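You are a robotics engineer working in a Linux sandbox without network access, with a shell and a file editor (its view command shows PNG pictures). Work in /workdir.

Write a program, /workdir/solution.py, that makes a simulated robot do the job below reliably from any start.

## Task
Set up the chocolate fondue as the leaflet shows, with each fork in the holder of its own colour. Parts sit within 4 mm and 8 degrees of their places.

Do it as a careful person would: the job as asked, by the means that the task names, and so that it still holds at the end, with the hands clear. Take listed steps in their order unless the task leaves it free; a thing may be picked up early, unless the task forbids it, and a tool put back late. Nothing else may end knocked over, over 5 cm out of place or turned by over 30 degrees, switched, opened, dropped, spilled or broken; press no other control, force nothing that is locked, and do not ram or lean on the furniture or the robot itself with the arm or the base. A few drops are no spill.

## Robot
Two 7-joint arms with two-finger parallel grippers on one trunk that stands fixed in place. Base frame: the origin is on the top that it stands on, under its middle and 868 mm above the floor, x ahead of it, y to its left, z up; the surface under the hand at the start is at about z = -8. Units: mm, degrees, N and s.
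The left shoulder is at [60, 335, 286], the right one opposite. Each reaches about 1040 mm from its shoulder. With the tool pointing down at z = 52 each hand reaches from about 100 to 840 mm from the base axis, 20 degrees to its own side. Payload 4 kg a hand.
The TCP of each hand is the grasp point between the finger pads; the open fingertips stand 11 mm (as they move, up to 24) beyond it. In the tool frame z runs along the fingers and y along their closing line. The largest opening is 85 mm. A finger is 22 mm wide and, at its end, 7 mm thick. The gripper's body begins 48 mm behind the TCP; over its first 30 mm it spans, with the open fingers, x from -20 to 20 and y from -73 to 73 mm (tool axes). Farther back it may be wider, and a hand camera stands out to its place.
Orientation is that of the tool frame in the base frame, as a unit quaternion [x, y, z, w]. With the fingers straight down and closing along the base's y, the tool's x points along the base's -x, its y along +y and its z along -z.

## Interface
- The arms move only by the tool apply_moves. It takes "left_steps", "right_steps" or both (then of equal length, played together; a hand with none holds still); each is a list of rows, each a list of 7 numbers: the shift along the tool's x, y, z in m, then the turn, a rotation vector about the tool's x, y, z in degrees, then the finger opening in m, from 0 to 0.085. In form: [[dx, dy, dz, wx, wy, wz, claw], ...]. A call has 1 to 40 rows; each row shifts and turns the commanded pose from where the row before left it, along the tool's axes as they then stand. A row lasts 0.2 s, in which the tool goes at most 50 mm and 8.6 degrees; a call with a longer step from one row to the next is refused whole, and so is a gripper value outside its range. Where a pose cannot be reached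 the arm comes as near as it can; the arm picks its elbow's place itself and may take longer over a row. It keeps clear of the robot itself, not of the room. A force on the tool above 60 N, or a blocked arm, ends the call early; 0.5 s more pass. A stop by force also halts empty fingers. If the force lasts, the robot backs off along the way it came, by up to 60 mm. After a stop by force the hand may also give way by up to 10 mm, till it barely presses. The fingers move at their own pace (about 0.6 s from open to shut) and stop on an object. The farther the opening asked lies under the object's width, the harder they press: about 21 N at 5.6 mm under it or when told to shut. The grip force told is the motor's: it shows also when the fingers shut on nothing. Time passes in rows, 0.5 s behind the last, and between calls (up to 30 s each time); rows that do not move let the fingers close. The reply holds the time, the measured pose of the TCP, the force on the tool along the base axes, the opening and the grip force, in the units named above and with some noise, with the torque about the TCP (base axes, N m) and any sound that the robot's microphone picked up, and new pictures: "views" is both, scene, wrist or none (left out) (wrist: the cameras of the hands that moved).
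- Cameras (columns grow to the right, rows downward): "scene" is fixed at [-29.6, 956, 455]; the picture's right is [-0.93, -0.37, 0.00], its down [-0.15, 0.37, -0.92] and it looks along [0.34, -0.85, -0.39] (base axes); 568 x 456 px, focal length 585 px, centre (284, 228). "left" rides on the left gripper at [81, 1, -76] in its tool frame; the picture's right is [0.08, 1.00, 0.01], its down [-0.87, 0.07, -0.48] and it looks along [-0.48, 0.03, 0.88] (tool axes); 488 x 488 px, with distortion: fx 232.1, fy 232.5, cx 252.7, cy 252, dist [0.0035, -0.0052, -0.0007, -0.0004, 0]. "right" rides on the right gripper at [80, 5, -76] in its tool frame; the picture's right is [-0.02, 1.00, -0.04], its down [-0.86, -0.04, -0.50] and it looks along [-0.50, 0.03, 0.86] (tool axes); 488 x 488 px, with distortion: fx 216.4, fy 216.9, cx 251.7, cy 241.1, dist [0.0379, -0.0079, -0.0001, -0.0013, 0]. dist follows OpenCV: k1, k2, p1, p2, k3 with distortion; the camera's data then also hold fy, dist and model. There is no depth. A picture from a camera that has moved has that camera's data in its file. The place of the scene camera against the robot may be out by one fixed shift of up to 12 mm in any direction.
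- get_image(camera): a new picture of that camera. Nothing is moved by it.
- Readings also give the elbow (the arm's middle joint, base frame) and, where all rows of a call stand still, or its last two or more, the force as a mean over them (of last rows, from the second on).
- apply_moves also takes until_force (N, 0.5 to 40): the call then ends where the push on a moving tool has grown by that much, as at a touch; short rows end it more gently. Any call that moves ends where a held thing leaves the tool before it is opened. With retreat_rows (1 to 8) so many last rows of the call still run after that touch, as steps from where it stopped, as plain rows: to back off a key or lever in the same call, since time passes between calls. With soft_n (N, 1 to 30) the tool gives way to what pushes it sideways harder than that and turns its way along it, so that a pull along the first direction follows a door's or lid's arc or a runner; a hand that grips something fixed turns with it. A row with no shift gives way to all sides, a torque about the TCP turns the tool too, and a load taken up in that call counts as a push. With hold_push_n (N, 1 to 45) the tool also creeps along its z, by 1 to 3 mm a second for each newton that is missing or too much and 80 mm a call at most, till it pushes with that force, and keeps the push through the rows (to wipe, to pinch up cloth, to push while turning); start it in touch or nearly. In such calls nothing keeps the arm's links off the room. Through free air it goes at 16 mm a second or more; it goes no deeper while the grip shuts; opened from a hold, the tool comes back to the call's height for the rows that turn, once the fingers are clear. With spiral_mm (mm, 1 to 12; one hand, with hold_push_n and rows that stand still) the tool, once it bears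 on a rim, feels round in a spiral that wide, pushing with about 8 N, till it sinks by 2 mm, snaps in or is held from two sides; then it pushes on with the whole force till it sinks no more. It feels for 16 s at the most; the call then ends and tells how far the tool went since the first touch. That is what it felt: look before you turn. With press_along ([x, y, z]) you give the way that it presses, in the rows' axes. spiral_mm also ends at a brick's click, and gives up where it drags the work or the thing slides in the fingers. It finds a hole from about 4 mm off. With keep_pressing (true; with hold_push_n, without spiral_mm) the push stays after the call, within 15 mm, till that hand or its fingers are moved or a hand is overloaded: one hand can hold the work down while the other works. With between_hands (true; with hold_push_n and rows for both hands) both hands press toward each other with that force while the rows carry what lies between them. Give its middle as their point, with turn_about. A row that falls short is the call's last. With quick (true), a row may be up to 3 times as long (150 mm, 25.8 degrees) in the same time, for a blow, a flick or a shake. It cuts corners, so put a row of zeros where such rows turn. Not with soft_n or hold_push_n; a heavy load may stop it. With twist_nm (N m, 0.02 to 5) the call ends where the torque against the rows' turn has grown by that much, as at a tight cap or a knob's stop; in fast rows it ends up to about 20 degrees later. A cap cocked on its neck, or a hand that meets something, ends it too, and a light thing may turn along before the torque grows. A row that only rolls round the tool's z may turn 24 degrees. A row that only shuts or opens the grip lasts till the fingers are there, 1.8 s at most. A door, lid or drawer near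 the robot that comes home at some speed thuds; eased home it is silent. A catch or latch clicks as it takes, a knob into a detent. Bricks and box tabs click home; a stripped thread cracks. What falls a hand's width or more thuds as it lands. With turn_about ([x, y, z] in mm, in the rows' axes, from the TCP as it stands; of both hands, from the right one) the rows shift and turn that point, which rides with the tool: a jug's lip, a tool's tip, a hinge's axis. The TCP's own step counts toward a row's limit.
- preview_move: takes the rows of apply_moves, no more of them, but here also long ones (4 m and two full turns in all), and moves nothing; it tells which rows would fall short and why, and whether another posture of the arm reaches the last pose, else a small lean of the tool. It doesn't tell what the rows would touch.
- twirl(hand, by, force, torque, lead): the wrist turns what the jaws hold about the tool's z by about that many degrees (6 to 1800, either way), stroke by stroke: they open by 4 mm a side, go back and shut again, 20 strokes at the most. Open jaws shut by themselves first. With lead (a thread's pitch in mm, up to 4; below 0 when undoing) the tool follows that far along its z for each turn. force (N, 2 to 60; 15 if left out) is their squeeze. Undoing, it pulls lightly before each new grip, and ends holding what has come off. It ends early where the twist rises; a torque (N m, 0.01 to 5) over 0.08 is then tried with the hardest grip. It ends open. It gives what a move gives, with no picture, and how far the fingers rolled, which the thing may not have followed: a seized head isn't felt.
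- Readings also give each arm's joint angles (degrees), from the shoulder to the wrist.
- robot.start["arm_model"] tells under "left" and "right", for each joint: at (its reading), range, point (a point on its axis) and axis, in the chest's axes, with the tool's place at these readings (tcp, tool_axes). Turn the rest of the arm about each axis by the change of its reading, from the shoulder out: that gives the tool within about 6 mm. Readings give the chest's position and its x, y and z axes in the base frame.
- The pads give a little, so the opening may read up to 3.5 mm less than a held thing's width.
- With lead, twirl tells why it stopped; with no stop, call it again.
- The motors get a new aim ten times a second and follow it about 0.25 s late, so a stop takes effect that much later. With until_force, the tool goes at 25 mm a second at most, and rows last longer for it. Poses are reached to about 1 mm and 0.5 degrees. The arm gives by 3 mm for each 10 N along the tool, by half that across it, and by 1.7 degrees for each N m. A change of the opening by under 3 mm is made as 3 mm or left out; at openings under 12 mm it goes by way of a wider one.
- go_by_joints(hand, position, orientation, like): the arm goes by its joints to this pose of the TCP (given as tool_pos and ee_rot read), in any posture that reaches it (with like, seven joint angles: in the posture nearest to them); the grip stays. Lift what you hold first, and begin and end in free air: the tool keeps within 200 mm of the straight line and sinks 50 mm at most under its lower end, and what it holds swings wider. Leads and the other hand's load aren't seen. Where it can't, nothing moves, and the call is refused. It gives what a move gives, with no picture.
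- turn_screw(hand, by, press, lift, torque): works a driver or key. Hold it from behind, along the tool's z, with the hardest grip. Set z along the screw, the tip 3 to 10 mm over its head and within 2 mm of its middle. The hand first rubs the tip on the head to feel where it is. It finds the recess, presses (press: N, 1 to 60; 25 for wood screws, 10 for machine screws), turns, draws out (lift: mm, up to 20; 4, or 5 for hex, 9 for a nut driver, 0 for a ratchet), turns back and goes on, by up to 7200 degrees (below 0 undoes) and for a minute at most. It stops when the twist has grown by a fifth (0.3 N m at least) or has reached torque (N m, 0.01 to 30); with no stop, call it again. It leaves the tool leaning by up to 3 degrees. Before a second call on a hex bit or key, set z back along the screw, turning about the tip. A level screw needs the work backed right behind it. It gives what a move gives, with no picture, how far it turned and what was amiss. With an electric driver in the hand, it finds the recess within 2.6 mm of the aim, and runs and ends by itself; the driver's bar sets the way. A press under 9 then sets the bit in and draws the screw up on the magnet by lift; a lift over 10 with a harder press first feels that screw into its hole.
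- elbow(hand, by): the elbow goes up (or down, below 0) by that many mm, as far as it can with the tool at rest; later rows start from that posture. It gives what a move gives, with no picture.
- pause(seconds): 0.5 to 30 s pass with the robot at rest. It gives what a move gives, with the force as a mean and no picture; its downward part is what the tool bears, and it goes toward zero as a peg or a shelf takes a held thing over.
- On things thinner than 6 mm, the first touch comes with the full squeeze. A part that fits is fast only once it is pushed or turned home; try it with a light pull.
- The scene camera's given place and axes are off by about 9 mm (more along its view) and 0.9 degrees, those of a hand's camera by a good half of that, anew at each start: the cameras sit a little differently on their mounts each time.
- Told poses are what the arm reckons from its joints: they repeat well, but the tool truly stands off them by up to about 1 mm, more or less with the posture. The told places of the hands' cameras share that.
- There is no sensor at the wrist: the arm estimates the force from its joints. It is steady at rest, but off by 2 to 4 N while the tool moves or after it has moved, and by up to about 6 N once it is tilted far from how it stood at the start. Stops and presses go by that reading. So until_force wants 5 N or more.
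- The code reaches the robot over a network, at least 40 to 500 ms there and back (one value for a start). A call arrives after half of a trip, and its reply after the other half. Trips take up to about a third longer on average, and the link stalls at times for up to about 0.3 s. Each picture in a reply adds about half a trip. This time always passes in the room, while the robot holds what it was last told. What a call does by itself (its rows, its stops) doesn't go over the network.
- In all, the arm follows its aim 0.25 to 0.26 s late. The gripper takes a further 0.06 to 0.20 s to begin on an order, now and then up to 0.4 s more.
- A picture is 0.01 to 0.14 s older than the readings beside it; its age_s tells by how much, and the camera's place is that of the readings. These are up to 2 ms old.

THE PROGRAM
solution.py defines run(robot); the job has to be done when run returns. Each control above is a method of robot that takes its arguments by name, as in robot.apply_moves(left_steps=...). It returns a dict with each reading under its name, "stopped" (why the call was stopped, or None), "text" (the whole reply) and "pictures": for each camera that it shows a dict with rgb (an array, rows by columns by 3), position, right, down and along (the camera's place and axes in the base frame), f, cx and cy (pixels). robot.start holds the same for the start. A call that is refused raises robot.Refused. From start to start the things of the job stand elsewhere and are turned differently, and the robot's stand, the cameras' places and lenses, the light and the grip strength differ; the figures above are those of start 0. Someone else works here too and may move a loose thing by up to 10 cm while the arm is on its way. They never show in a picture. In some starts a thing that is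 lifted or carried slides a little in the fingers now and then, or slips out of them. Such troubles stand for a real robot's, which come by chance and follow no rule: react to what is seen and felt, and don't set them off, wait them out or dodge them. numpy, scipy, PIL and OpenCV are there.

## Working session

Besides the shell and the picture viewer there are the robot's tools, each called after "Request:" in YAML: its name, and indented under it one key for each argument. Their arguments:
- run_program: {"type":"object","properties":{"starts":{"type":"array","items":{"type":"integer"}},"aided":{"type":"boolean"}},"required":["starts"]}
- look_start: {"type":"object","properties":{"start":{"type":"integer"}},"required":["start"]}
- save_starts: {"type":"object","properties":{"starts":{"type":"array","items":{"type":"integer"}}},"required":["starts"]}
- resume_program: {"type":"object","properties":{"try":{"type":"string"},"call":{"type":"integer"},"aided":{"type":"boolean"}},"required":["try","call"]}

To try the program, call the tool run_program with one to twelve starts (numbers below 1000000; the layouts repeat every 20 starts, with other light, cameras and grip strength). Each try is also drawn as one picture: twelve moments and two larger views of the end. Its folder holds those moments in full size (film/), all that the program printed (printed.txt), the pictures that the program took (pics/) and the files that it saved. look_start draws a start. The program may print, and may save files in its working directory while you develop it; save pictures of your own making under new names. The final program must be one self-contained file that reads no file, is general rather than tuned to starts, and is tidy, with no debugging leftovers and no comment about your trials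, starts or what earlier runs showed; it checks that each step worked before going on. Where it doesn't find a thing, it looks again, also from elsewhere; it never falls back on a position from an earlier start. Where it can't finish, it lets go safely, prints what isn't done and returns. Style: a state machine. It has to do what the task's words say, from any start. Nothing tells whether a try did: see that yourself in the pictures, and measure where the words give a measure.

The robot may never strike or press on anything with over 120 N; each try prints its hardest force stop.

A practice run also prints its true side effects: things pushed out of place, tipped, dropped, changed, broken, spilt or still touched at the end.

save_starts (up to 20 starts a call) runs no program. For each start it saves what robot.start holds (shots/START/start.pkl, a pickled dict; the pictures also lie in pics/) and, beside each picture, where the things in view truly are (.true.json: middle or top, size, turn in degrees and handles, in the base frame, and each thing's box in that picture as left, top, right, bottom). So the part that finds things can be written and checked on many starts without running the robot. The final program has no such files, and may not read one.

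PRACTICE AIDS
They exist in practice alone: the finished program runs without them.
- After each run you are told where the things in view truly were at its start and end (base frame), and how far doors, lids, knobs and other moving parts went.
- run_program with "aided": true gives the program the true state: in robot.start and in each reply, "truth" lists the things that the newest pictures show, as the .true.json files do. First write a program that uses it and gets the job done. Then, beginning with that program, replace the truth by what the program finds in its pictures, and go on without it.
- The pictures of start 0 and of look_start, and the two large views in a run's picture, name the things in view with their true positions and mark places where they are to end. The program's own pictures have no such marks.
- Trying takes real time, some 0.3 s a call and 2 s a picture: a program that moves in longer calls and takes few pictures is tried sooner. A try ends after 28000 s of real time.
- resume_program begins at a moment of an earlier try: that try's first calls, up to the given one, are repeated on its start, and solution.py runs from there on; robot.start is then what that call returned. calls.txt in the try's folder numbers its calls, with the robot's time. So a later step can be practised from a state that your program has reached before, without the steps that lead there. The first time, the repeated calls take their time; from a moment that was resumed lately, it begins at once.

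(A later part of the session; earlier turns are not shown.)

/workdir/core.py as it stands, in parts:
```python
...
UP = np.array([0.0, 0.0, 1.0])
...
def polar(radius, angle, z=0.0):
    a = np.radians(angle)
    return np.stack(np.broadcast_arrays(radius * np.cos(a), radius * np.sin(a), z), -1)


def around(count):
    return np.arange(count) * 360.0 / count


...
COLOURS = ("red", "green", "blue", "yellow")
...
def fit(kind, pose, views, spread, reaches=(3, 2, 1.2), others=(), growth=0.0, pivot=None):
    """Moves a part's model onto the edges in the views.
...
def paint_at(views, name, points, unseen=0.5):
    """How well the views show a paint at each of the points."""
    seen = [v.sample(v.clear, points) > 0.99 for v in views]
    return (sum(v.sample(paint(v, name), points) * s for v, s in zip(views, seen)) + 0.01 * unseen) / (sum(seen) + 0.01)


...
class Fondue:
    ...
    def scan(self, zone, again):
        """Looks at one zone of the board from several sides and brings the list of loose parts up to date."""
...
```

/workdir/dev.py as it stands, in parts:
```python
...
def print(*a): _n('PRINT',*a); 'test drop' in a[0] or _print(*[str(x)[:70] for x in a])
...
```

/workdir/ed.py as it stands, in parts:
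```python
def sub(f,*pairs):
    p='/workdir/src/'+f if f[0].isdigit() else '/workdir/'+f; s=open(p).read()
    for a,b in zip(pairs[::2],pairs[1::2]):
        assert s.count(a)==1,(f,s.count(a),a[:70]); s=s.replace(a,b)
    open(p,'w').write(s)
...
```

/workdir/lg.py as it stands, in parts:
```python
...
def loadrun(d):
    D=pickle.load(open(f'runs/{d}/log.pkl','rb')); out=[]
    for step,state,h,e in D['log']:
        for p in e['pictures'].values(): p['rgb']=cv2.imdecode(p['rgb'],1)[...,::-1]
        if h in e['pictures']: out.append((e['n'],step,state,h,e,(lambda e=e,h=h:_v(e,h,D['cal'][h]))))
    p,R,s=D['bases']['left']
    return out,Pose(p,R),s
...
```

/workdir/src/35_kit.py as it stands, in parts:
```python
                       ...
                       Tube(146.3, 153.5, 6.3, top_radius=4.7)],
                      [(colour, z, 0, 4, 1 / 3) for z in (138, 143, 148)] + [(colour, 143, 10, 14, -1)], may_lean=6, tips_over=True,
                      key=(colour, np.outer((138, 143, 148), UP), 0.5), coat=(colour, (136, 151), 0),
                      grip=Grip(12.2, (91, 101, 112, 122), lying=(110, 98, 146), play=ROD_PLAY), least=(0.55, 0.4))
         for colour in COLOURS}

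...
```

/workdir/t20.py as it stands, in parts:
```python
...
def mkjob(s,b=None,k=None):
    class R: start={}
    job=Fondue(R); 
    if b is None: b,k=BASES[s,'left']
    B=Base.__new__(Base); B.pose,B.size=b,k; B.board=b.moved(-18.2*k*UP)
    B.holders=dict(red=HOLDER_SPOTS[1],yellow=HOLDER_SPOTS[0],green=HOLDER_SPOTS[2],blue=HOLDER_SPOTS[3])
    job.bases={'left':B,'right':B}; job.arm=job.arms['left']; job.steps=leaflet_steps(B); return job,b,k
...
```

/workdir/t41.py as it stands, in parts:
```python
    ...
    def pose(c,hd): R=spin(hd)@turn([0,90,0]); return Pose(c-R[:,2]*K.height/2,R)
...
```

```bash
cd /workdir && sed -n 1,330p src/80_task.py
```

```text
# ---------------------------------------------------------------- the job

@dataclass
class Step:
    """One part to be put in its place."""
    name: str
    kind: Kind
    spot: np.ndarray        # where its origin ends, in the base's axes at the nominal size
    entry: float            # how far above that it first meets its seat
    cover: str = None       # the later part that hides it
    placed: Item = None
    tries: int = 0          # how often it has been let go in its place
    rests: int = 0          # how often it has been set down on the way
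    failed: list = field(default_factory=list)      # tool poses at which picking it up went wrong


def leaflet_steps(base):
    steps = [Step(CUP.name, CUP, 0 * UP, 5, FLAME.name),
             Step(TUB.name, TUB, 3 * UP, 23, FLAME.name),
             Step(FLAME.name, FLAME, 25 * UP, 12, POT.name),
             *[Step(f"leg {k + 1}", LEG, spot, 15, RING.name) for k, spot in enumerate(SOCKET_SPOTS[[2, 0, 1]])],
             Step(RING.name, RING, 86.5 * UP, 13, POT.name),
             Step(POT.name, POT, 80 * UP, 14),
             *[Step(FORKS[colour].name, FORKS[colour], base.holders[colour], 39)
               for colour in sorted(COLOURS, key=lambda colour: base.holders[colour][0])]]
    k = base.size
    return [replace(step, kind=step.kind.scaled(k), spot=step.spot * k, entry=step.entry * k) for step in steps]


class Fondue:
    """The state machine.  Each state does one thing, checks it, and returns the next state."""
    MOST_SETBACKS, MOST_TRIES, MOST_AUDITS = 25, 5, 4
    LEAST_SUPPORT = 0.53    # the share of its edges that a newly found part must show
    ZONES = {"left": 330.0, "middle": 0.0, "right": -300.0}     # along the board, from the base
    ASIDES = ((0, 0), (0, 0), (2, 0), (-2, 0), (4, 0), (0, 0), (-4, 0), (0, 2), (0, -2),       # along and across the pads
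              (6, 0), (-6, 0), (3, 1.5), (-3, 1.5), (3, -1.5), (-3, -1.5), (0, 0))

    def __init__(self, robot):
        self.link = Link(robot)
        self.arms = {name: Arm(self.link, name) for name in ("left", "right")}
        self.arm = None         # the arm at work; the other one is parked
        self.slab = None        # rough pose of the granite
        self.bases = {}         # the base as each hand's camera has measured it
        self.steps, self.loose, self.glass = [], [], []
        self.step = self.plan = self.target = None
        self.direct = True      # whether the plan ends in the part's place, or only at a rest on the board
        self.grasped = self.in_hand = None      # the carried part in tool axes: as taken, and as last seen
        self.second_go = False  # whether the carried part has already met with trouble
        self.setbacks = self.audits = 0

    def run(self):
        state = self.find_base
        while state:
            try:
                state = state()
            except Trouble as trouble:
                print(f"{self.step.name if self.step else 'looking round'}: {trouble}")
                self.setbacks += 1
                if state == self.finish:
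                    break
                state = self.recover
            if state and self.setbacks >= self.MOST_SETBACKS:
                state = self.finish
        left_over = [step.name for step in self.steps if not step.placed] if self.steps else ["everything"]
        print("Not done: " + ", ".join(left_over) if left_over else "The fondue is set up.")

    # -- getting about

    @property
    def base(self):
        return self.bases.get(self.arm.name) or self.bases["left"]

    def parts(self):
        return self.loose + [step.placed for step in self.steps if step.placed]

    def things(self):
        base = self.base
        fittings = Item(BOARD_FITTINGS.scaled(base.size), base.pose.moved(-SLAB_THICKNESS * base.size * UP))
        return [Item(BASE.scaled(base.size), base.pose), fittings, *self.glass, *self.parts()]

    def terrain(self, without=None):
        return Terrain(self.base.ground(surroundings=True), [thing for thing in self.things() if thing is not without])

    def way(self, terrain, start, goal, load=None):
        """A route that stays above every loose part which someone could have pushed into it, even if the load slides."""
        line = np.linspace(start[:2], goal[:2], 20)
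        tops = [item.top for item in self.loose if norm(line - item.pose.p[:2]).min() < 220]
        body = np.concatenate(hand_points(85))
        if load:
            body = np.concatenate([body, load.surface(5), load.surface(5) + max(0, load.kind.slack - 30) * UP])
        return route(self.arm, terrain, start, goal, body, max(tops, default=0) + 12)

    def fly(self, goal):
        arm = self.arm
        if self.bases:
            arm.travel(self.way(self.terrain(), arm.stance, arm.stance_at(goal)), still=2)
        else:
            arm.travel([arm.stance_at(goal)], still=2)

    def bring(self, goal):
        """Flies with the part in the fingers."""
        arm, load = self.arm, Item(self.step.kind, self.in_hand)
        arm.travel(self.way(self.terrain(), arm.stance, arm.stance_at(goal), load), still=2)

    def look_from(self, goal):
        self.fly(goal)
        return self.arm.look()

    def park(self):
        side = self.arm.side
        self.arm.unwind(Pose(np.array([150, 800, 420.0]), frame(-100)) if side > 0
                        else Pose(np.array([330, -620, 370.0]), frame(-170)))

    def stand_by(self):
        """Brings the working arm into an easy posture high over its side of the board."""
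        side = self.arm.side
        tool = Pose(np.array([340, 130 + 230 * side, 370.0]), frame(-165 if side > 0 else -140))
        if self.arm.tool.p[2] < 360:
            self.fly(tool)
        self.arm.unwind(tool)

    def handier(self, ease):
        """The arm at work if it has enough ease, else the one that has more."""
        return max(ease, key=lambda arm: min(ease[arm], 12) + (arm is self.arm))

    def take_over(self, arm):
        if arm is not self.arm:
            self.stand_by()
            self.park()
            self.arm = arm
            self.stand_by()
        elif abs(arm.reading("joint angles")[2]) > 60:
            self.stand_by()

    # -- looking

    def confirm(self, item, views, spread=(2, 2, 0.5, 1, 1, 2)):
        """An item's pose as the views show it; False if it is not about where it was, None if they do not tell."""
        kind, others = item.kind, [thing for thing in self.things() if thing is not item]
        found = fit(kind, item.pose, views, spread, others=others)
        if kind.tips_over and item.pose.lean < 10:
            rim = Pose(item.pose(HOLDER_HEIGHT * UP))
            starts = [rim.nudged(np.r_[0, 0, 0, lean]) @ rim.inverse() @ item.pose for lean in (0 * UP, *polar(3.5, around(6)))]
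            found = max([found] + [fit(kind, start, views, (1.5, 1.5, 0.3, 3, 3, 0), (5, 3, 2, 1.2), others, pivot=rim)
                                   for start in starts], key=lambda other: other.support)
        if found.count < 15 + 15 * len(views):
            return None
        if kind.period > 120 and len(views) > 2:
            found.pose = turned_to_key(kind, found.pose, views)
        return found.pose if convincing(kind, found, views) else False

    def missing(self):
        """The kinds of the parts that are still needed and whose place is not known."""
        kinds = [step.kind for step in self.steps if not step.placed]
        for item in self.loose:
            kinds.pop([kind.name for kind in kinds].index(item.kind.name))
        return kinds

    def scan(self, zone, again):
        """Looks at one zone of the board from several sides and brings the list of loose parts up to date."""
        middle = self.base.pose.p[1] + self.ZONES[zone]
        height, yaw = (280 if zone == "left" else 330) + 25 * again, -90 - 25 * again
        spots = [(380, -120), (250, -120), (250, 10), (380, 10), (380, 140), (250, 140)]
        stations = [camera_at([x + 25 * again, middle + y, height], yaw, -10) for x, y in spots]
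        self.take_over(self.arms.get(zone) or self.handier({arm: min(map(arm.ease, stations)) for arm in self.arms.values()}))
        self.arm.opening = 85
        views = [self.look_from(station) for station in stations if self.arm.ease(station) > 0]
        centre = np.array([320, middle, self.base.board_level])
        for item in [i for i in self.loose if abs(i.pose.p[1] - middle) < 200]:
            if self.confirm(item, views) is False:
                self.loose.remove(item)
        for kind in self.missing():
            found = self.find_standing(kind, views, centre, 200)
            if found:
                self.loose.append(Item(kind, found.pose))
        if zone == "left":
            self.glass = [find_glass(views, self.base)]
        return views, centre

    def fenced_ground(self):
        """The ground, raised where no part is looked for: at the arms' columns and round the board, where the leaflet is."""
        ground = self.base.ground()
        fenced = self.base.ground(surroundings=True) > ground
        for arm in self.arms.values():
            fenced |= norm(Terrain.points()[..., :2] - arm.shoulder[:2]) < 85
        return np.where(fenced, 300, ground)

    def find_standing(self, kind, views, centre, half):
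        """The fit of a part of this kind that stands round `centre` or on the base and is not yet known, or None."""
        base = self.base
        levels = base.board_level + np.array([0, BLOCK_HEIGHT if kind.name == RING.name else -BOARD_THICKNESS]) * base.size
        spots = [spot for z in levels for spot in candidates(kind, views, [*centre[:2], z], (half, half), 5)]
        spots += candidates(kind, views, base.pose.p, (90, 135), 3)
        spots += [candidates(kind, views, base.pose(step.spot), (15, 15), 1)[0]
                  for step in self.steps if step.kind.name == kind.name and (step.tries or step is self.step)]
        known, ground = [thing for thing in self.things() if thing.kind.name == kind.name], self.fenced_ground()
        spots = [(score - (max(ground[Terrain.cells(point)] - point[2], 0) / 30) ** 2, point) for score, point in spots]
        for score, point in sorted(spots, key=first, reverse=True):
            if score > kind.least[0] and all(norm(item.pose.p - point) > 12 for item in known):
                found = settle(kind, point, views, self.things())
                new = all(norm((item.pose.p - found.pose.p)[:2]) > 10 for item in known)
                if new and found.support > self.LEAST_SUPPORT and convincing(kind, found, views):
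                    return found
        return None

    def find_fallen(self, kind, views, centre, half):
        """The likeliest fit of a part of this kind in any posture round `centre`."""
        base = self.base
        terrain = Terrain(base.ground(), self.things())
        terrain.ground = self.fenced_ground()
        space = np.concatenate([grid(Pose(np.array([*centre[:2], base.board_level + z])), half, half, 4).reshape(-1, 3)
                                for z in range(-8, 130, 6)])
        holders = Item(Kind("holders", BASE.tubes[:4]).scaled(base.size), base.pose)
        z, cells = space[:, 2], Terrain.cells(space)
        in_reach = (z > terrain.ground[cells]) & (z < terrain.maps[-1][cells] + kind.height / 2 + kind.radius)
        return fit_fallen(Likeness(kind, views, [holders, *self.parts()], terrain), space[in_reach])

    def look_round(self, point, floor):
        """Close views of a point from the four easiest sides, with the hand above the floor."""
        terrain, hand = self.terrain(), np.concatenate(hand_points(70))
        stations = {arm: [] for arm in self.arms.values()}
        for heading in around(7) + 7 * self.setbacks:
            options = [(off, tool.moved(max(0, terrain.lift_needed(tool(hand)), floor - tool(hand)[:, 2].min()) * UP))
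                       for off, tool in close_views(point, heading)]
            for arm, best in stations.items():
                best.append(max(((arm.ease(tool) - 0.5 * off, tool) for off, tool in options), key=first))
        stations = {arm: sorted(best, key=first)[-4:] for arm, best in stations.items()}
        self.take_over(self.handier({arm: best[0][0] for arm, best in stations.items()}))
        arm = self.arm
        arm.opening = 85
        tools = [tool for _, tool in stations[arm] if arm.ease(tool) > 2]
        return [self.look_from(tool) for tool in sorted(tools, key=lambda tool: arm.stance_at(tool)[3])
                if arm.can_follow(self.way(terrain, arm.stance, arm.stance_at(tool)))]

    def inspect(self, item):
        """Looks closely at a loose item that is in doubt.  Corrects its pose, or strikes it off."""
        views = self.look_round(item.middle, item.top + 15)
        self.loose.remove(item)
        if len(views) >= 3:
            found = self.find_standing(item.kind, views, item.middle, 130)
            if not found or found.support < 0.7:
                fallen = self.find_fallen(item.kind, views, item.middle, 110)
                least = self.LEAST_SUPPORT + (0 if item.kind.slender else 0.1)
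                found = fallen if fallen.support > (found.support + 0.1 if found else least) else found
            if found:
                vague = found.pose.lean > 45 and found.lead < (0.03 if found.support > 0.66 else 0.1)
                self.loose.append(Item(item.kind, found.pose, item.inspections + 1, vague))

    def in_place(self, step, pose):
        off = self.base.pose.inverse() @ pose
        turned = abs(wrap(off.yaw, step.kind.period)) if step.kind.period > 90 else 0
        half_way = step.kind.height / 2 * UP
        middle_off = norm(off(half_way) - step.spot - half_way) if step.tries < self.MOST_TRIES else 0
        return max(norm(off.p - step.spot), middle_off) < 3.4 + 0.1 * step.tries and max(off.lean, turned) < 6.5

    def gone(self, step, views):
        """Whether the views show that a placed part is no longer there."""
        hidden = any(other.placed for other in self.steps if other.name == step.cover)
        return bool(step.placed) and not hidden and self.confirm(step.placed, views) is False

    def measure(self, steps, views):
        """Measures placed parts.  One that is off its place or is not seen there counts as loose again."""
        for step, pose in [(step, self.confirm(step.placed, views, (2, 2, 2, 2, 2, 3))) for step in steps]:
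            item = step.placed
            item.pose = pose or item.pose
            if not (pose and self.in_place(step, pose)):
                step.placed = None
                self.loose.append(item)
            if not pose:
                self.inspect(item)

    def holding(self):
        return 0.3 * self.step.kind.grip.width < self.arm.gap < self.step.kind.grip.width + 3.5

    def check_hold(self, view, slide=0.0):
        """Makes sure that the part is still in the fingers, and measures how it sits there now.

        `slide` is how far it may have slid down in them.
        """
        if not self.holding():
            raise Trouble("it slipped out of the fingers")
        kind, tool = self.step.kind, view.tool
        found = fit(kind, tool @ self.grasped, [view], kind.grip.play, pivot=tool)
        if slide:
            slid = fit(kind, (tool @ self.in_hand).moved(-slide * UP), [view], kind.grip.play, pivot=tool)
            if slid.support > max(found.support + 0.12, kind.least[1]) and slid.count > 25:
                found, self.grasped = slid, tool.inverse() @ slid.pose
        if found.support >= kind.least[1]:
            self.in_hand = tool.inverse() @ found.pose

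    # -- states

    def find_base(self):
        for self.arm in (self.arms["right"], self.arms["left"]):
            self.arm.travel([np.r_[self.arm.tool.p[:2], 360, self.arm.stance[3:]]])
            self.park()
        self.stand_by()
        for x, y in ((290, 60), (330, -60), (350, 200), (420, 60)):
            self.slab = find_granite(self.look_from(camera_at([x, y, 380], -110, -15)), 22.0)
            if self.slab:
                return self.measure_base
        raise Trouble("the granite base is not in sight")

    def measure_base(self):
        """Calibrates the working arm's camera on the granite, and measures the base with it."""
        arm = self.arm
        heading = (-95 if arm.side > 0 else 5) - 5 * (self.setbacks % 3)
        orbit = [(330, 0, -10), (200, 0, 25), (215, -45, -22), (150, -90, 0), (240, -135, -15), (200, -180, 25)]
        stations = [looking_at(self.slab.p, distance, heading + yaw, tilt) for distance, yaw, tilt in orbit]
        stations += [camera_at(self.slab.p + (x, y * arm.side, 270), yaw, -5)
                     for x, y, yaw in ((60, 170, -150 + 30 * arm.side), (0, -110, -125 - 15 * arm.side))]
        views = [self.look_from(station) for station in stations]
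        views = views[3:] + views[:3]
        result = calibrate(views, self.slab)
        if result is None:
            raise Trouble("the views of the granite do not agree")
        arm.mounting, own, level = result
        slab = Pose(np.array([*self.slab.p[:2], level]), self.slab.R)
        arm.white = white_balance(views, slab)
        for view, extra in zip(views, own):
            view.adjust(arm.mounting + extra, arm.white)
        base = self.bases[arm.name] = Base(views, slab)
        self.slab, self.steps = base.pose, self.steps or leaflet_steps(base)
        return self.survey

    def survey(self):
        self.scan(self.arm.name, 0)
        if len(self.bases) < 2:
            self.take_over(self.arms["right"])
            return self.measure_base
```

```bash
cd /workdir && sed -n 331,610p src/80_task.py
```

```text
        self.step = self.steps[0]
        return self.search if self.missing() else self.choose

    def search(self):
        """Looks for the parts whose place is not known, first where the hand is."""
        offset = self.arm.tool.p[1] - self.base.pose.p[1]
        for again, zone in product((0, 1), sorted(self.ZONES, key=lambda zone: abs(self.ZONES[zone] - offset))):
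            views, centre = self.scan(zone, again)
            for kind in self.missing():
                found = self.find_fallen(kind, views, centre, 210)
                if found.support > 0.47 - 0.17 * again:
                    self.loose.append(Item(kind, found.pose))
                    self.inspect(self.loose[-1])
            if not self.missing():
                break
        if all(item.kind.name != self.step.kind.name for item in self.loose):
            print(f"{self.step.name}: not found")
            return self.finish
        return self.choose

    def choose(self):
        """Takes the next step of the leaflet, and plans which arm does it and how."""
        self.step = step = next((step for step in self.steps if not step.placed), None)
        if step is None:
            self.audits += 1
            return self.audit if self.audits <= self.MOST_AUDITS else self.finish
        items = [item for item in self.loose if item.kind.name == step.kind.name]
        for item in items:
            if self.in_place(step, item.pose):
                step.placed = item
                self.loose.remove(item)
                return self.choose
        if not items:
            return self.search
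        items = [item for item in items if self.in_seat(item)] or items
        fallen, upright = ([item for item in items if (item.pose.lean > 45) == lies] for lies in (True, False))
        for group, rest in product((fallen, upright), (None, 0, 90, 180)):
            self.direct = rest is None
            plans = [plan for item in group for plan in self.plans_for(item, rest)]
            best = min(plans, key=lambda plan: plan.cost + 4 * (plan.arm is not self.arm), default=None)
            for self.plan in sorted(plans, key=lambda plan: (plan.arm is not best.arm, plan.cost)):
                self.take_over(self.plan.arm)
                if self.arm.can_follow(self.rehearsal()):
                    return self.approach
        return self.shove

    def in_seat(self, item):
        return norm(item.pose.p - self.base.pose(self.step.spot)) < 7 and item.pose.lean < 10

    def plans_for(self, item, rest):
        """Plans that take the item to its place, or else to a rest on the board at that lean.

        A fallen rod can go straight to its place.  A stout part is stood up on the board first.
        """
        step, terrain, arms = self.step, self.terrain(without=item), self.arms.values()
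        fallen, rod, vague = item.pose.lean > 45, step.kind.slender, item.vague and step.rests < 2
        if not {None: not fallen or (rod and not vague), 0: fallen and not rod and not vague, 90: fallen,
                180: item.pose.lean > 135 and not rod}[rest] or (fallen and not step.kind.grip.lying):
            return []
        if rest is None:
            places = {arm: [self.bases[arm.name].pose @ Pose(step.spot, spin(yaw))
                            for yaw in np.arange(0, 360, step.kind.period or 15)] for arm in arms}
        else:
            places = dict.fromkeys(arms, [pose @ Pose(np.zeros(3), spin(yaw))
                                          for pose in resting_places(arms, terrain, self.base, step.kind, rest)
                                          for yaw in around(12) if norm(pose.p - item.pose.p) > 30])
        return [plan for arm in arms for plan in plan_grasps(arm, item, terrain, places[arm], step.failed)]

    def shove(self):
        """Where no grip fits: pushes the part gently into the open, once it has been seen from close by."""
        item = next(item for item in self.loose if item.kind.name == self.step.kind.name)
        terrain, failed = self.terrain(without=item), self.step.failed
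        ways = [way for arm in self.arms.values() if item.inspections and not self.in_seat(item)
                for way in plan_shoves(arm, item, terrain, self.base.board_level, failed) if way[0] < np.inf]
        if ways:
            _, arm, tool, shift = min(ways, key=first)
            failed.append(tool)
            self.take_over(arm)
            self.fly(self.over(tool))
            arm.set_fingers(0)
            if arm.feel_to(tool, 3) < 3:
                item.pose = item.pose.moved(shift - unit(shift) * arm.feel_to(tool.moved(shift), 3))
            arm.feel_to(self.over(arm.tool), 10)
        self.inspect(item)
        raise Trouble("neither hand could get hold of it")

    def over(self, tool):
        """The pose straight above a tool's pose in which the hand is well clear of everything."""
        hand = np.concatenate([*hand_points(70), *finger_bodies(20)])
        return tool.moved(max(0, self.terrain().lift_needed(tool(hand))) * UP)

    def hover(self):
        """The stance over the planned grasp from which the part is looked at."""
        pick = self.plan.item.pose @ self.plan.held
        return self.arm.stance_at(pick.moved(self.terrain().lift_needed(pick(np.concatenate(hand_points(70)))) * UP))

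    def rehearsal(self):
        """The stances of the whole planned step."""
        arm, plan, terrain = self.arm, self.plan, self.terrain(without=self.plan.item)
        pick, place = (arm.stance_at(pose @ plan.held) for pose in (plan.item.pose, plan.place))
        return (self.way(terrain, arm.stance, self.hover()) + [pick]
                + self.way(terrain, pick, place, Item(self.step.kind, plan.held.inverse())))

    def approach(self):
        """Goes over the part, and checks that it and its neighbours are still where they were."""
        arm, item = self.arm, self.plan.item
        arm.opening = 70
        hover = self.hover()
        arm.travel(self.way(self.terrain(), arm.stance, hover)[:-1], still=2)
        views = [arm.look()]
        moved = [other for other in self.loose if norm(other.pose.p - item.pose.p) < 220
                 and not other.inspections and self.confirm(other, views) is False]
        if not moved:
            if arm.tool.p[2] > hover[2] + 10 and arm.feel_to(pose_of(hover), 10) > 3:
                self.step.failed.append(pose_of(hover))
                raise Trouble("something is in the way")
            views.append(arm.look())
            if self.confirm(item, views[1:]) or item.inspections > 1:
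                item.pose = item.pose.lean < 45 and self.confirm(item, views) or item.pose
                return self.grasp
            arm.feel_to(views[0].tool, 10)
        for other in moved or [item]:
            print(f"The {other.kind.name} may have moved.")
            self.inspect(other)
        return self.search if self.missing() else self.choose

    def grasp(self):
        arm, item = self.arm, self.plan.item
        pick = item.pose @ self.plan.held
        self.step.failed.append(pick)
        arm.set_fingers(self.plan.opening)
        if arm.feel_to(pick, 5) > 3:
            raise Trouble("the fingers met something on the way down")
        self.loose.remove(item)
        arm.set_fingers(0)
        if not self.holding():
            raise Trouble(f"the fingers shut to {arm.gap:.1f} mm")
        self.step.failed.pop()
        miss = arm.tool.inverse() @ pick
        self.in_hand = self.grasped = Pose(miss.p * (1, 0, 1), turn(rotvec(miss.R) * (0, 1, 0))) @ self.plan.held.inverse()
        self.check_hold(arm.look())
        return self.lift

    def lift(self):
        """Raises the part.  If it lay partly under something, it is then drawn out lengthwise."""
        arm, item = self.arm, self.plan.item
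        self.second_go, self.target = False, self.plan.place
        if self.direct and self.in_seat(item) and item.kind.period < 90:
            return self.centre
        stopped = arm.move(arm.tool.moved(50 * UP), 8)
        self.check_hold(arm.look())
        if stopped:
            raise Trouble(stopped)
        if item.pose.lean > 45:
            terrain, body = self.terrain(), item.surface(5) + 50 * UP
            back = unit((arm.tool.p - item.middle) * (1, 1, 0))
            way_out = next((d for d in range(0, 130, 10) if terrain.clearance(body + d * back) >= 3), 0)
            arm.feel_to(arm.tool.moved(way_out * back), 8)
        return self.carry if self.direct else self.rest

    def set_down(self, pose):
        """Puts the carried part down by touch."""
        arm = self.arm
        home = pose @ self.in_hand.inverse()
        self.bring(home.moved(75 * UP))
        arm.feel_to(home.moved(-9 * UP), 3)
        self.loose.append(Item(self.step.kind, pose))
        self.let_go(self.loose[-1])

    def let_go(self, item):
        arm = self.arm
        arm.set_fingers(item.kind.grip.width + RELEASE_PLAY)
        self.in_hand = None
        arm.feel_to(arm.tool.moved((item.top - arm.tool.p[2] + 90) * UP), 10)

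    def rest(self):
        """Sets the part down on the board, to take it anew."""
        self.setbacks += 1
        self.step.rests += 1
        self.set_down(self.plan.item.pose if self.direct else self.plan.place)
        self.inspect(self.loose[-1])
        return self.choose

    def carry(self):
        """Takes the part over its place, and looks once more at the base."""
        arm, base = self.arm, self.base
        goal = self.plan.place.moved((self.step.entry + max(32, self.step.kind.slack)) * UP) @ self.in_hand.inverse()
        self.bring(goal)
        view = arm.look()
        self.check_hold(view)
        self.target = (base.seen_in(view) or base.pose) @ base.pose.inverse() @ self.plan.place
        return self.seat

    def seat(self):
        """Lowers the part into its place by touch.

        An early touch means that it is on the rim or has slid down in the fingers.  Unless it is seen to have slid,
        which does not show on rods or black iron, it is tried further aside till it sinks well below the rim.
        """
        arm, step, rim = self.arm, self.step, 0.0
        axes, telling = spin(arm.stance[3])[:, :2], step.kind.coat[0] != "iron" and not step.kind.slender
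        for aside in self.ASIDES:
            final = self.target.moved(axes @ aside) @ self.in_hand.inverse()
            arm.feel_to(final.moved((arm.tool.p - final.p) * UP), 10)
            if arm.feel_to(final.moved(-9 * UP), 2) < 3:
                raise Trouble("it met no seat")
            short = arm.tool.p[2] - final.p[2]
            self.check_hold(arm.look(), short if telling and 2.5 < short < step.kind.slack else 0)
            part = arm.tool @ self.in_hand
            deep = part.p[2] - self.target.p[2] < max(2.8, step.entry / 2, step.entry - 12)
            if (deep or rim - short > max(6, 0.7 * step.entry)) and part.lean < 4:
                return self.centre if step.kind.tips_over else self.release
            rim = max(rim, short)
            arm.feel_to(arm.tool.moved((step.entry + 5) * UP), 5)
        raise Trouble("it did not go all the way in")

    def centre(self):
        """Shifts the part within its seat.  A fork is laid along its holder's wall, where it stays nearly upright."""
        arm = self.arm
        part = arm.tool @ self.in_hand
        goal = Pose(np.r_[self.target.p[:2], part.p[2] + 1], spin(part.yaw))
        if self.step.kind.tips_over:
            side = arm.tool.R[:, 1] * (-1) ** self.step.tries
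            goal = goal.nudged(np.r_[2.0 * side, 1.2 * np.cross(UP, side)])
        arm.move(goal @ self.in_hand.inverse(), 3, until_force=2 * TOUCH)
        return self.release

    def release(self):
        step = self.step
        step.placed, step.tries = Item(step.kind, self.plan.place), step.tries + 1
        self.let_go(step.placed)
        return self.verify

    def verify(self):
        """Measures the part that was let go, and checks that the earlier ones are still there."""
        self.arm.set_fingers(70)
        views = [self.base.anchor(self.arm.look())]
        self.measure([self.step], views)
        return self.audit if self.step.name == "leg 3" or any(self.gone(s, views) for s in self.steps) else self.choose

    def audit(self):
        """Looks at the set-up from several sides, and measures the pot and the forks once more."""
        views = [self.base.anchor(view) for view in self.look_round(self.base.pose(120 * UP), self.base.pose.p[2] + 200)]
        self.measure([step for step in self.steps[:-5] if self.gone(step, views)]
                     + [step for step in self.steps[-5:] if step.placed], views)
        return self.finish if all(step.placed for step in self.steps) else self.choose

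    def recover(self):
        """After trouble: goes on with the part if it is still held, else backs off and looks round."""
        if len(self.bases) < 2:
            return self.measure_base if self.bases else self.find_base
        arm = self.arm
        if self.in_hand and self.holding():
            arm.feel_to(arm.tool.moved(25 * UP), 8)
            self.second_go = not self.second_go
            return self.carry if self.direct and self.second_go else self.rest
        self.in_hand = None
        arm.set_fingers(max(arm.opening, arm.gap + 8))
        arm.feel_to(arm.tool.moved(60 * UP), 10)
        return self.search if self.step else self.choose

    def finish(self):
        """Sets down what is still held, and takes the hand away."""
        if self.in_hand and self.holding():
            self.set_down(self.plan.item.pose)
        self.stand_by()
        self.park()
        return None


def run(robot):
    Fondue(robot).run()
```

```bash
cd /workdir && cp -r src src_v7 && python3 - <<'P'
from ed import *
sub('35_kit.py',"""                      [(colour, z, 0, 4, 1 / 3) for z in (138, 143, 148)] + [(colour, 143, 10, 14, -1)], may_lean=6, tips_over=True,
                      key=(colour, np.outer((138, 143, 148), UP), 0.5), coat=(colour, (136, 151), 0),
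""","""                      [(colour, z, 0, 4, 1 / 3) for z in (138, 143, 148)] + [(colour, 143, 10, 14, -1)],
                      may_lean=6, tips_over=True, coat=(colour, (136, 151), 0),
                      key=(colour, np.concatenate([polar(3.5, around(5), z) for z in (139, 145, 151)]), 0.45),
""")
P
./build.sh dev.py; cat t35.py | head -60; ls runs 2>/dev/null | tail -5; ls
```

```text
"""replay the surveys: found parts vs truth"""
from lg import *
from t20 import mkjob
import glob,sys,core
NM={'burner cup':'burner cup','fuel tub':'fuel paste tub','flame ring':'flame ring','leg':'iron leg','pot ring':'pot ring','pot':'chocolate pot',**{c+' fork':c+' dipping fork' for c in COLOURS}}
for d in sorted(glob.glob('runs/'+sys.argv[2]+'*'))[int(sys.argv[1])::2]:
    if not os.path.exists(d+'/log.pkl'): continue
    L,b,s=loadrun(d[5:]); T=sum((e.get('truth',[]) for n,step,state,h,e,mk in L if state=='survey'),[]); job,_,_=mkjob(0,b,s); o=[]
    job.take_over=lambda arm:setattr(job,'arm',arm)
    for hh in('left','right'):
        V=[mk() for n,step,state,h,e,mk in L if state=='survey' and h==hh]; job.look_from=lambda t:V.pop(0); job.scan(hh,0)
    for it in job.loose:
        e=min((it.middle-t['centre'] for t in T if t['name']==NM[it.kind.name]),key=norm)
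        if abs(e[2])>3 or abs(norm(e[:2])-{'pot':26.5,'pot ring':8.7}.get(it.kind.name,0))>2.5: o.append(f'{it.kind.name}{e.round()}')
    if o or job.missing(): print(d[5:],o,[k.name for k in job.missing()])
026_start128
026_start129
026_start130
026_start131
026_start132
base.pkl
body.py
build.sh
cal.pkl
col.pkl
consts.txt
core.py
data.py
dev.py
dims.py
drop.py
ed.py
exp1.py
exp2.py
exp3.py
exp4.py
exp5.py
exp6.py
fits.pkl
fo.py
fs.py
fx.pkl
id0.pkl
id1.pkl
known20.pkl
known22.pkl
known25.pkl
known27.pkl
known28.pkl
known30.pkl
lf.sh
lg.py
lg.sh
lib0.py
lv.sh
m2.py
m3.py
m4.py
m5.py
meas.py
mont.py
mv.py
o1.txt
o2.txt
off.py
pics
rep.py
runs
sh.py
shots
solution.py
src
src_v1
src_v2
src_v3
src_v4
src_v5
src_v6
src_v7
ss.py
start0
sv.py
t1.py
t10.py
t11.py
t12.py
t13.py
t14.py
t15.py
t16.py
t17.py
t18.py
t19.py
t2.py
t20.py
t21.py
t22.py
t23.py
t24.py
t25.py
t26.py
t27.py
t28.py
t29.py
t3.py
t30.py
t31.py
t31b.py
t32.py
t33.py
t34.py
t35.py
t36.py
t37.py
t38.py
t39.py
t4.py
t40.py
t41.py
t42.py
t43.py
t44.py
t45.pkl
t45.py
t46.py
t5.py
t6.py
t7.py
t8.py
t9.py
tk.py
truth.pkl
tt.py
v
vis0.py
w13.pkl
```

```bash
cd /workdir && cat lg.py t46.py | head -80; (timeout 550 python3 t35.py 0 026 > o1.txt 2>&1 &  timeout 550 python3 t35.py 1 026 > o2.txt 2>&1; wait); cat o1.txt o2.txt
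```

```text
from off import *
def loadrun(d):
    D=pickle.load(open(f'runs/{d}/log.pkl','rb')); out=[]
    for step,state,h,e in D['log']:
        for p in e['pictures'].values(): p['rgb']=cv2.imdecode(p['rgb'],1)[...,::-1]
        if h in e['pictures']: out.append((e['n'],step,state,h,e,(lambda e=e,h=h:_v(e,h,D['cal'][h]))))
    p,R,s=D['bases']['left']
    return out,Pose(p,R),s
def _v(e,h,c):
    v=mkview(e,h); v.adjust(*c); return v
from off import *
import sys,glob,re
A=[]
for d in sorted(sum((glob.glob(f'runs/{a}*') for a in ('019','020','022','023','025','026')),[])):
    if not os.path.exists(d+'/log.txt'): continue
    h='r'; st=''; B=[]; yaw={}; tool={}; seen=set(); step=''
    for l in open(d+'/log.txt'):
        if l.startswith('=='): st=l.split()[-2]; step=l.split()[1]
        m=re.match(r'  base \[(.*?)\] lean \S+ yaw (\S+) (\S+)',l)
        if m: B.append((Pose(np.array(m[1].split(),float),spin(float(m[2]))),float(m[3])))
        m=re.match(r'  #\d+ (\w) .* a \[(\S+)',l)
        if m:
            h=m[1]
            if st=='release': tool[step]=float(m[2]); seen.discard(step)
        m=re.match(r'     TRUE (\w+) dip.* yaw (\S+)',l)
        if m: yaw[m[1]]=float(m[2])
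        m=re.match(r'   confirm (\w+) fork v[34].*-> \[(.*?)\] lean (\S+) .* mid \[(.*)\]',l)
        if m and st=='audit' and m[1] not in seen and m[1] in tool:
            seen.add(m[1]); b,s=B[0 if h=='l' else -1]; q=b.inverse()(np.array(m[4].split(),float))[:2]; f=b.inverse()(np.array(m[2].split(),float))[:2]; c=np.sign(q)*np.abs(HOLDER_SPOTS[0,:2])*s; q=q-c; f=f-c
            dr=np.degrees(np.arctan2(q[1],q[0])); A.append((norm(q),float(m[3]),wrap(dr+b.yaw-yaw[m[1]],180),dr,s,f@unit(q),wrap(dr+b.yaw-tool[m[1]],180)))
A=np.array(A); print(len(A),np.percentile(A[:,0],[5,25,50,75,90,97]))

def tab(name,x,edges):
    print(name,' | '.join(f"{a:g}: n{m.sum()} off {A[m,0].mean():.1f}±{A[m,0].std():.1f} lean {A[m,1].mean():.1f} foot {A[m,5].mean():.1f}" for a,b in zip(edges,edges[1:]) if (m:=(x>=a)&(x<b)).any()))
tab('dir-trueyaw',abs(A[:,2]),range(0,106,15)); tab('dir-tool',abs(A[:,6]),range(0,106,15)); tab('size',A[:,4],[.9,.97,.99,1.01,1.1]); tab('dir',A[:,3],range(-180,181,45)); tab('lean',A[:,1],[0,1.5,2,2.5,3,3.5,4,6])
026_start125 ['leg[ 0. -1.  3.]'] []
026_start132 [] ['leg']
```

```bash
cd /workdir && cat > t47.py <<'P'
"""fork key paint, old vs new, on approach views"""
from lg import *
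from t20 import mkjob
import glob,sys,core
for d in sorted(glob.glob('runs/'+sys.argv[2]+'*'))[int(sys.argv[1])::2]:
    if not os.path.exists(d+'/log.pkl'): continue
    L,b,s=loadrun(d[5:]); job,_,_=mkjob(0,b,s); o=[]
    job.take_over=lambda arm:setattr(job,'arm',arm)
    for hh in('left','right'):
        V=[mk() for n,step,state,h,e,mk in L if state=='survey' and h==hh]; job.look_from=lambda t:V.pop(0); job.scan(hh,0)
    V=[(step,mk()) for n,step,state,h,e,mk in L if state=='approach']
    for it in job.loose:
        if 'fork' not in it.kind.name: continue
        c=it.kind.name.split()[0]; r=[]
        last=max(i for i,(st,v) in enumerate(V) if st==it.kind.name)
        for st,v in V[:last+1]:
            f=fit(it.kind,it.pose,[v],(2,2,.5,1,1,2))
            if f.count<30 or f.support<0.5: continue
            P=f.pose(it.kind.key[1])
            r.append((paint_at([v],c,f.pose(np.outer((138,143,148),UP)*s),unseen=1).mean(),paint_at([v],c,P,unseen=1).mean(),max(paint_at([v],c2,P,unseen=0).mean() for c2 in COLOURS if c2!=c)))
        r=np.array(r)
        if len(r): o.append(f'{c[0]} {r[:,0].min():.2f}>{r[:,1].min():.2f} x{r[:,2].max():.2f}')
    print(d[5:],' | '.join(o))
P
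(timeout 550 python3 t47.py 0 026 > o1.txt 2>&1 &  timeout 550 python3 t47.py 1 026 > o2.txt 2>&1; wait); cat o1.txt o2.txt
```

```text
026_start121 r 1.00>1.00 x0.00 | y 1.00>1.00 x0.00 | g 1.00>0.92 x0.00 | b 1.00>1.00 x0.00
026_start123 r 1.00>0.87 x0.00 | y 1.00>1.00 x0.00 | g 0.77>0.66 x0.00 | b 1.00>1.00 x0.00
026_start125 r 0.99>0.81 x0.00 | y 0.34>0.45 x0.00 | g 1.00>0.97 x0.00 | b 1.00>1.00 x0.00
026_start127 r 1.00>1.00 x0.00 | y 1.00>1.00 x0.00 | g 1.00>0.97 x0.00 | b 1.00>1.00 x0.00
026_start129 r 1.00>1.00 x0.00 | y 1.00>1.00 x0.00 | g 1.00>1.00 x0.00 | b 1.00>0.97 x0.00
026_start131 r 1.00>1.00 x0.00 | y 1.00>1.00 x0.00 | g 1.00>1.00 x0.00 | b 1.00>1.00 x0.00
026_start122 r 1.00>0.95 x0.00 | y 1.00>0.93 x0.00 | g 0.86>0.82 x0.00 | b 1.00>1.00 x0.00
026_start124 r 1.00>1.00 x0.00 | y 1.00>0.86 x0.00 | g 1.00>1.00 x0.00 | b 1.00>0.87 x0.00
026_start126 r 1.00>0.84 x0.00 | y 1.00>1.00 x0.00 | g 1.00>1.00 x0.00 | b 1.00>1.00 x0.00
026_start128 r 1.00>1.00 x0.00 | y 0.01>0.27 x0.00 | g 0.90>0.93 x0.00 | b 1.00>0.99 x0.00
026_start130 r 1.00>1.00 x0.00 | y 1.00>0.80 x0.00 | g 1.00>1.00 x0.00 | b 1.00>0.87 x0.00
026_start132 r 1.00>1.00 x0.00 | y 1.00>1.00 x0.00 | g 1.00>0.87 x0.00 | b 1.00>1.00 x0.00
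```

```bash
cd /workdir && python3 - <<'P'
from ed import *
sub('35_kit.py',"for z in (139, 145, 151)]), 0.45),","for z in (139, 145, 151)]), 0.3),")
P
./build.sh; awk 'length>122 {print FILENAME":"FNR": "length}' src/*.py; cat src/10_head.py src/20_geom.py src/50_arm.py
```

```text
src/35_kit.py:32: 124
src/35_kit.py:105: 127
src/35_kit.py:131: 129
src/40_fit.py:77: 125
src/40_fit.py:172: 123
src/40_fit.py:185: 123
src/50_arm.py:79: 123
src/60_plan.py:75: 129
src/80_task.py:143: 128
src/80_task.py:165: 126
src/80_task.py:181: 125
src/80_task.py:191: 123
src/80_task.py:470: 123
"""Sets up the chocolate fondue as its leaflet shows.

Order: burner cup, fuel tub, flame ring, three legs, pot ring, pot, four forks.
All positions come from the hand cameras, which are first calibrated on the
speckles of the granite base.  A state machine then takes each part through
find, grasp, carry, seat, release and verify.  Units: mm, degrees, N.
"""
from dataclasses import dataclass, field, replace
from itertools import product

import cv2
import numpy as np
from scipy.optimize import least_squares
from scipy.spatial.transform import Rotation
# ---------------------------------------------------------------- geometry

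UP = np.array([0.0, 0.0, 1.0])
DOWN = np.diag([-1.0, 1.0, -1.0])


def first(pair):
    return pair[0]


def turn(vector):
    """Rotation matrix of a rotation vector in degrees."""
    return cv2.Rodrigues(np.radians(np.asarray(vector, float)))[0]


def spin(yaw):
    return turn([0, 0, yaw])


def pointing(axis):
    """Axes whose z is the given direction and whose y is level."""
    x, y, z = axis
    return spin(np.degrees(np.arctan2(y, x))) @ turn([0, np.degrees(np.arctan2(np.hypot(x, y), z)), 0])


def rotvec(R):
    return Rotation.from_matrix(R).as_rotvec(degrees=True)


def frame(yaw, tilt=0.0, roll=0.0):
    """Tool axes: fingers down, turned by yaw; a negative tilt raises the camera."""
    return spin(yaw) @ turn([0, -tilt, 0]) @ turn([roll, 0, 0]) @ DOWN


def angles(R, near=0.0):
    """Inverse of frame(), with the yaw unwrapped toward `near`."""
    M = R @ DOWN
    yaw = np.degrees(np.arctan2(M[1, 0], M[0, 0]))
    return np.array([near + wrap(yaw - near), np.degrees(np.arcsin(M[2, 0])),
                     np.degrees(np.arctan2(M[2, 1], M[2, 2]))])


def wrap(angle, period=360.0):
    return (angle + period / 2) % period - period / 2


def norm(v):
    return np.linalg.norm(v, axis=-1)


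def unit(v):
    return v / np.maximum(norm(v), 1e-9)[..., None]


def polar(radius, angle, z=0.0):
    a = np.radians(angle)
    return np.stack(np.broadcast_arrays(radius * np.cos(a), radius * np.sin(a), z), -1)


def around(count):
    return np.arange(count) * 360.0 / count


@dataclass
class Pose:
    p: np.ndarray
    R: np.ndarray = field(default_factory=lambda: np.eye(3))

    def __call__(self, points):
        return np.asarray(points, float) @ self.R.T + self.p

    def __matmul__(self, other):
        return Pose(self(other.p), self.R @ other.R)

    def inverse(self):
        return Pose(-self.R.T @ self.p, self.R.T)

    def moved(self, shift):
        return Pose(self.p + shift, self.R)

    def nudged(self, x):
        """Shifted by x[:3] and turned about its origin by x[3:], in outer axes."""
        return Pose(self.p + x[:3], turn(x[3:]) @ self.R)

    @property
    def axis(self):
        return self.R[:, 2]

    @property
    def lean(self):
        return np.degrees(np.arccos(np.clip(self.R[2, 2], -1, 1)))

    @property
    def yaw(self):
        return np.degrees(np.arctan2(self.R[1, 0] - self.R[0, 1], self.R[0, 0] + self.R[1, 1]))


def grid(pose, half_x, half_y, step):
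    """Points on the xy plane of a pose, laid out as a picture."""
    x, y = np.meshgrid(np.arange(-half_x, half_x + 1e-6, step), np.arange(-half_y, half_y + 1e-6, step))
    return pose(np.stack([x, y, 0 * x], -1))


# ---------------------------------------------------------------- the hand

CAMERA_IN_TOOL = np.array([80.0, 0.0, -76.0])
PAD_HALF_WIDTH = 11.0


def tip_reach(gap):
    """How far the fingertips stand beyond the TCP at this opening."""
    return 11 + 57 * (np.sqrt(1 - ((gap / 2 - 6) / 57) ** 2) - 0.768)


def prism(half_width, corners, step=6.0):
    """Points on a plate with these corners in the yz plane, reaching `half_width` to either side in x."""
    corners = np.array(corners, float)
    rim = np.concatenate([np.linspace(a, b, int(norm(b - a) / step) + 1, endpoint=False)
                          for a, b in zip(corners, np.roll(corners, -1, 0))])
    return np.array([[x, y, z] for x in np.linspace(-half_width, half_width, int(2 * half_width / step) + 2)
                     for y, z in rim])


def box(low, high, step=9.0):
    """Points on the surface of a box."""
    axes = [np.linspace(a, b, int((b - a) / step) + 2) for a, b in zip(low, high)]
    points = np.stack(np.meshgrid(*axes), -1).reshape(-1, 3)
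    return points[((points == low) | (points == high)).any(1)]


def finger_bodies(gap):
    """The two pads, then the links behind them, each as points in tool axes."""
    g, t = gap / 2, tip_reach(gap)
    crank = np.radians(33) - np.arcsin((g - 6) / 57)
    y, z = 31 + 32 * np.cos(crank), -83 + 32 * np.sin(crank)
    one_side = [prism(PAD_HALF_WIDTH, [(g, t), (g + 7.5, t), (g + 14, t - 32), (g, t - 38)]),
                prism(13.5, [(g + 2, t - 38), (g + 14, t - 32), (g + 31, t - 46), (g + 31, t - 57), (g + 2, t - 52)]),
                prism(13.5, [(g + 31, t - 48), (y + 7, z + 2), (y, z - 7), (g + 20, t - 55)]),
                prism(19.5, [(g + 2, t - 42), (g + 12, t - 42), (20, -78), (8, -72)])]
    return [body * (1, side, 1) for body in one_side for side in (1, -1)]


PALM = [box((-20, -38, -78), (20, 38, -52)),
        np.concatenate([polar(r, around(28), z) for z in range(-140, -77, 10) for r in (38, 29)])]
BEHIND_PALM = [box((-60, -20, -120), (-38, 20, -85)), box((66, -16, -125), (100, 20, -70)),
               box((-46, -46, -330), (46, 46, -138), 20), box((46, -46, -170), (82, 46, -138), 15)]
# ---------------------------------------------------------------- the arms

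TOUCH = 7.0


class Trouble(Exception):
    """A step did not work."""


def pose_of(stance):
    """The pose of a stance: x, y, z, yaw, tilt and roll, where the yaw counts whole turns of the wrist too."""
    return Pose(stance[:3], frame(*stance[3:]))


def sweep(stances, speed=30.0, rate=7.0):
    """Poses along straight lines through the stances, at most `speed` mm and `rate` degrees apart."""
    poses = []
    for a, b in zip(stances, stances[1:]):
        count = int(np.ceil(max(norm(b[:3] - a[:3]) / speed, np.abs(b[3:] - a[3:]).sum() / rate)))
        poses += [pose_of(a + (b - a) * (k + 1) / count) for k in range(count)]
    return poses


class Arm:
    UPPER_ARM, FOREARM, WRIST = 421.0, 314.5, 310.0
    CORNERS = np.array([[0, 75, -50], [0, -75, -50], [100, 0, -95], [82, 0, -155], [-60, 0, -100],
                        [46, 0, -310], [-46, 0, -310], [0, 46, -310], [0, -46, -310]])

    def __init__(self, link, name):
        self.link, self.name = link, name
        self.side = 1 if name == "left" else -1
        self.shoulder = np.array([60.0, 335.0 * self.side, 286.0])
        self.opening = 85.0
        self.mounting, self.white = np.zeros(6), np.ones(3)

    def reading(self, key):
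        return np.array(self.link.reply[f"{self.name}_{key}"], float)

    @property
    def tool(self):
        return Pose(self.reading("tool_pos"), Rotation.from_quat(self.reading("ee_rot")).as_matrix())

    @property
    def gap(self):
        return float(self.reading("finger_gap"))

    @property
    def stance(self):
        return self.stance_at(self.tool, self.reading("joint angles")[6])

    def stance_at(self, tool, wrist_roll=0.0):
        return np.r_[tool.p, angles(tool.R, self.bearing(tool) - 180 - self.side * wrist_roll)]

    def bearing(self, tool):
        wrist = tool.p - self.WRIST * tool.axis - self.shoulder
        return np.degrees(np.arctan2(wrist[1], wrist[0]))

    def ease(self, tool):
        """How far the arm is from its joint limits and from the other arm's column, roughly in degrees."""
        wrist = tool.p - self.WRIST * tool.axis - self.shoulder
        out, span = np.hypot(*wrist[:2]), norm(wrist)
        bend = (span ** 2 - self.UPPER_ARM ** 2 - self.FOREARM ** 2) / (2 * self.UPPER_ARM * self.FOREARM)
        if abs(bend) >= 1 or out < 110:
            return -90.0
        bend = np.arccos(bend)
        slope = np.arctan2(wrist[2], out) - np.arctan2(self.UPPER_ARM * np.sin(bend),
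                                                       self.UPPER_ARM * np.cos(bend) + self.FOREARM)
        bearing = self.bearing(tool)
        forearm = polar(np.cos(slope), bearing, np.sin(slope))
        hinge = unit(np.cross(forearm, tool.axis))
        pitch, twist, roll = np.degrees(np.arccos(np.clip(
            [forearm @ tool.axis, hinge @ polar(1, bearing + 90), -hinge @ tool.R[:, 1]], -1, 1)))
        bend = np.degrees(bend)
        room = norm(tool(self.CORNERS)[:, :2] - self.shoulder[:2] * (1, -1)).min() - 90
        return min(2 * (145 - bend), bend - 20, 117 - pitch, pitch - 12, 80 - twist, 0.6 * (172 - roll), 0.7 * room)

    def rows(self, poses):
        steps = [a.inverse() @ b for a, b in zip([self.tool] + poses, poses)]
        return {f"{self.name}_steps": np.array([[*s.p / 1000, *rotvec(s.R), self.opening / 1000] for s in steps]).tolist()}

    def can_follow(self, stances):
        """Whether the arm could go through the stances.  Nothing is moved."""
        if min(map(self.ease, sweep(stances))) < -15:
            return False
        poses = sweep([self.stance] + stances, 400, 60)
        return "fall short" not in self.link.ask("preview_move", **self.rows(poses))["text"]

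    def follow(self, poses, still=1, views="none", **options):
        """Runs the tool through the poses.  Returns why the robot stopped early, or None."""
        poses = poses + [poses[-1] if poses else self.tool] * still
        while poses:
            batch, poses = poses[:40], poses[40:]
            reply = self.link.call("apply_moves", **self.rows(batch), views="none" if poses else views, **options)
            if reply["stopped"]:
                return reply["stopped"]
            if not options and (norm(self.tool.p - batch[-1].p) > 8 or norm(rotvec(self.tool.R.T @ batch[-1].R)) > 3):
                raise Trouble(f"the {self.name} arm did not get where it was sent")
        return None

    def travel(self, stances, **options):
        """A move through free air."""
        stopped = self.follow(sweep([self.stance] + stances), **options)
        if stopped:
            raise Trouble(stopped)

    def move(self, goal, speed, **options):
        """A straight move to a pose nearby.  Returns why it stopped early, or None."""
        start = self.stance
        return self.follow(sweep([start, np.r_[goal.p, angles(goal.R, start[3])]], speed), **options)

    def feel_to(self, goal, speed):
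        """Moves toward the goal till something is in the way.  Returns how far short of it the tool is."""
        for _ in range(4):
            before = self.tool.p
            if not self.move(goal, speed, until_force=TOUCH) or norm(self.tool.p - before) < 2:
                break
        return norm(self.tool.p - goal.p)

    def set_fingers(self, opening):
        self.opening = float(np.clip(opening, 0, 85))
        self.follow([], still=2)

    def unwind(self, tool):
        """Goes to a pose in free air with the elbow upright."""
        bearing = self.bearing(tool)
        like = [-self.side * bearing, 15, 0, 85, 0, 80, self.side * (bearing - 180 - self.stance_at(tool)[3])]
        self.link.call("go_by_joints", hand=self.name, position=tool.p.tolist(), like=[float(a) for a in like],
                       orientation=Rotation.from_matrix(tool.R).as_quat().tolist())

    def look(self):
        self.follow([], views="wrist")
        if self.name not in self.link.reply["pictures"]:
            raise Trouble(f"the {self.name} camera gave no picture")
        view = View(self.link.reply["pictures"][self.name], self.tool, self.gap)
        view.adjust(self.mounting, self.white)
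        return view


class Link:
    """The robot and its newest readings."""

    def __init__(self, robot):
        self.robot, self.reply = robot, robot.start

    def ask(self, control, **arguments):
        try:
            return getattr(self.robot, control)(**arguments)
        except self.robot.Refused as refusal:
            raise Trouble(f"the robot refused {control}: {refusal}") from None

    def call(self, control, **arguments):
        self.reply = self.ask(control, **arguments)
        return self.reply
```

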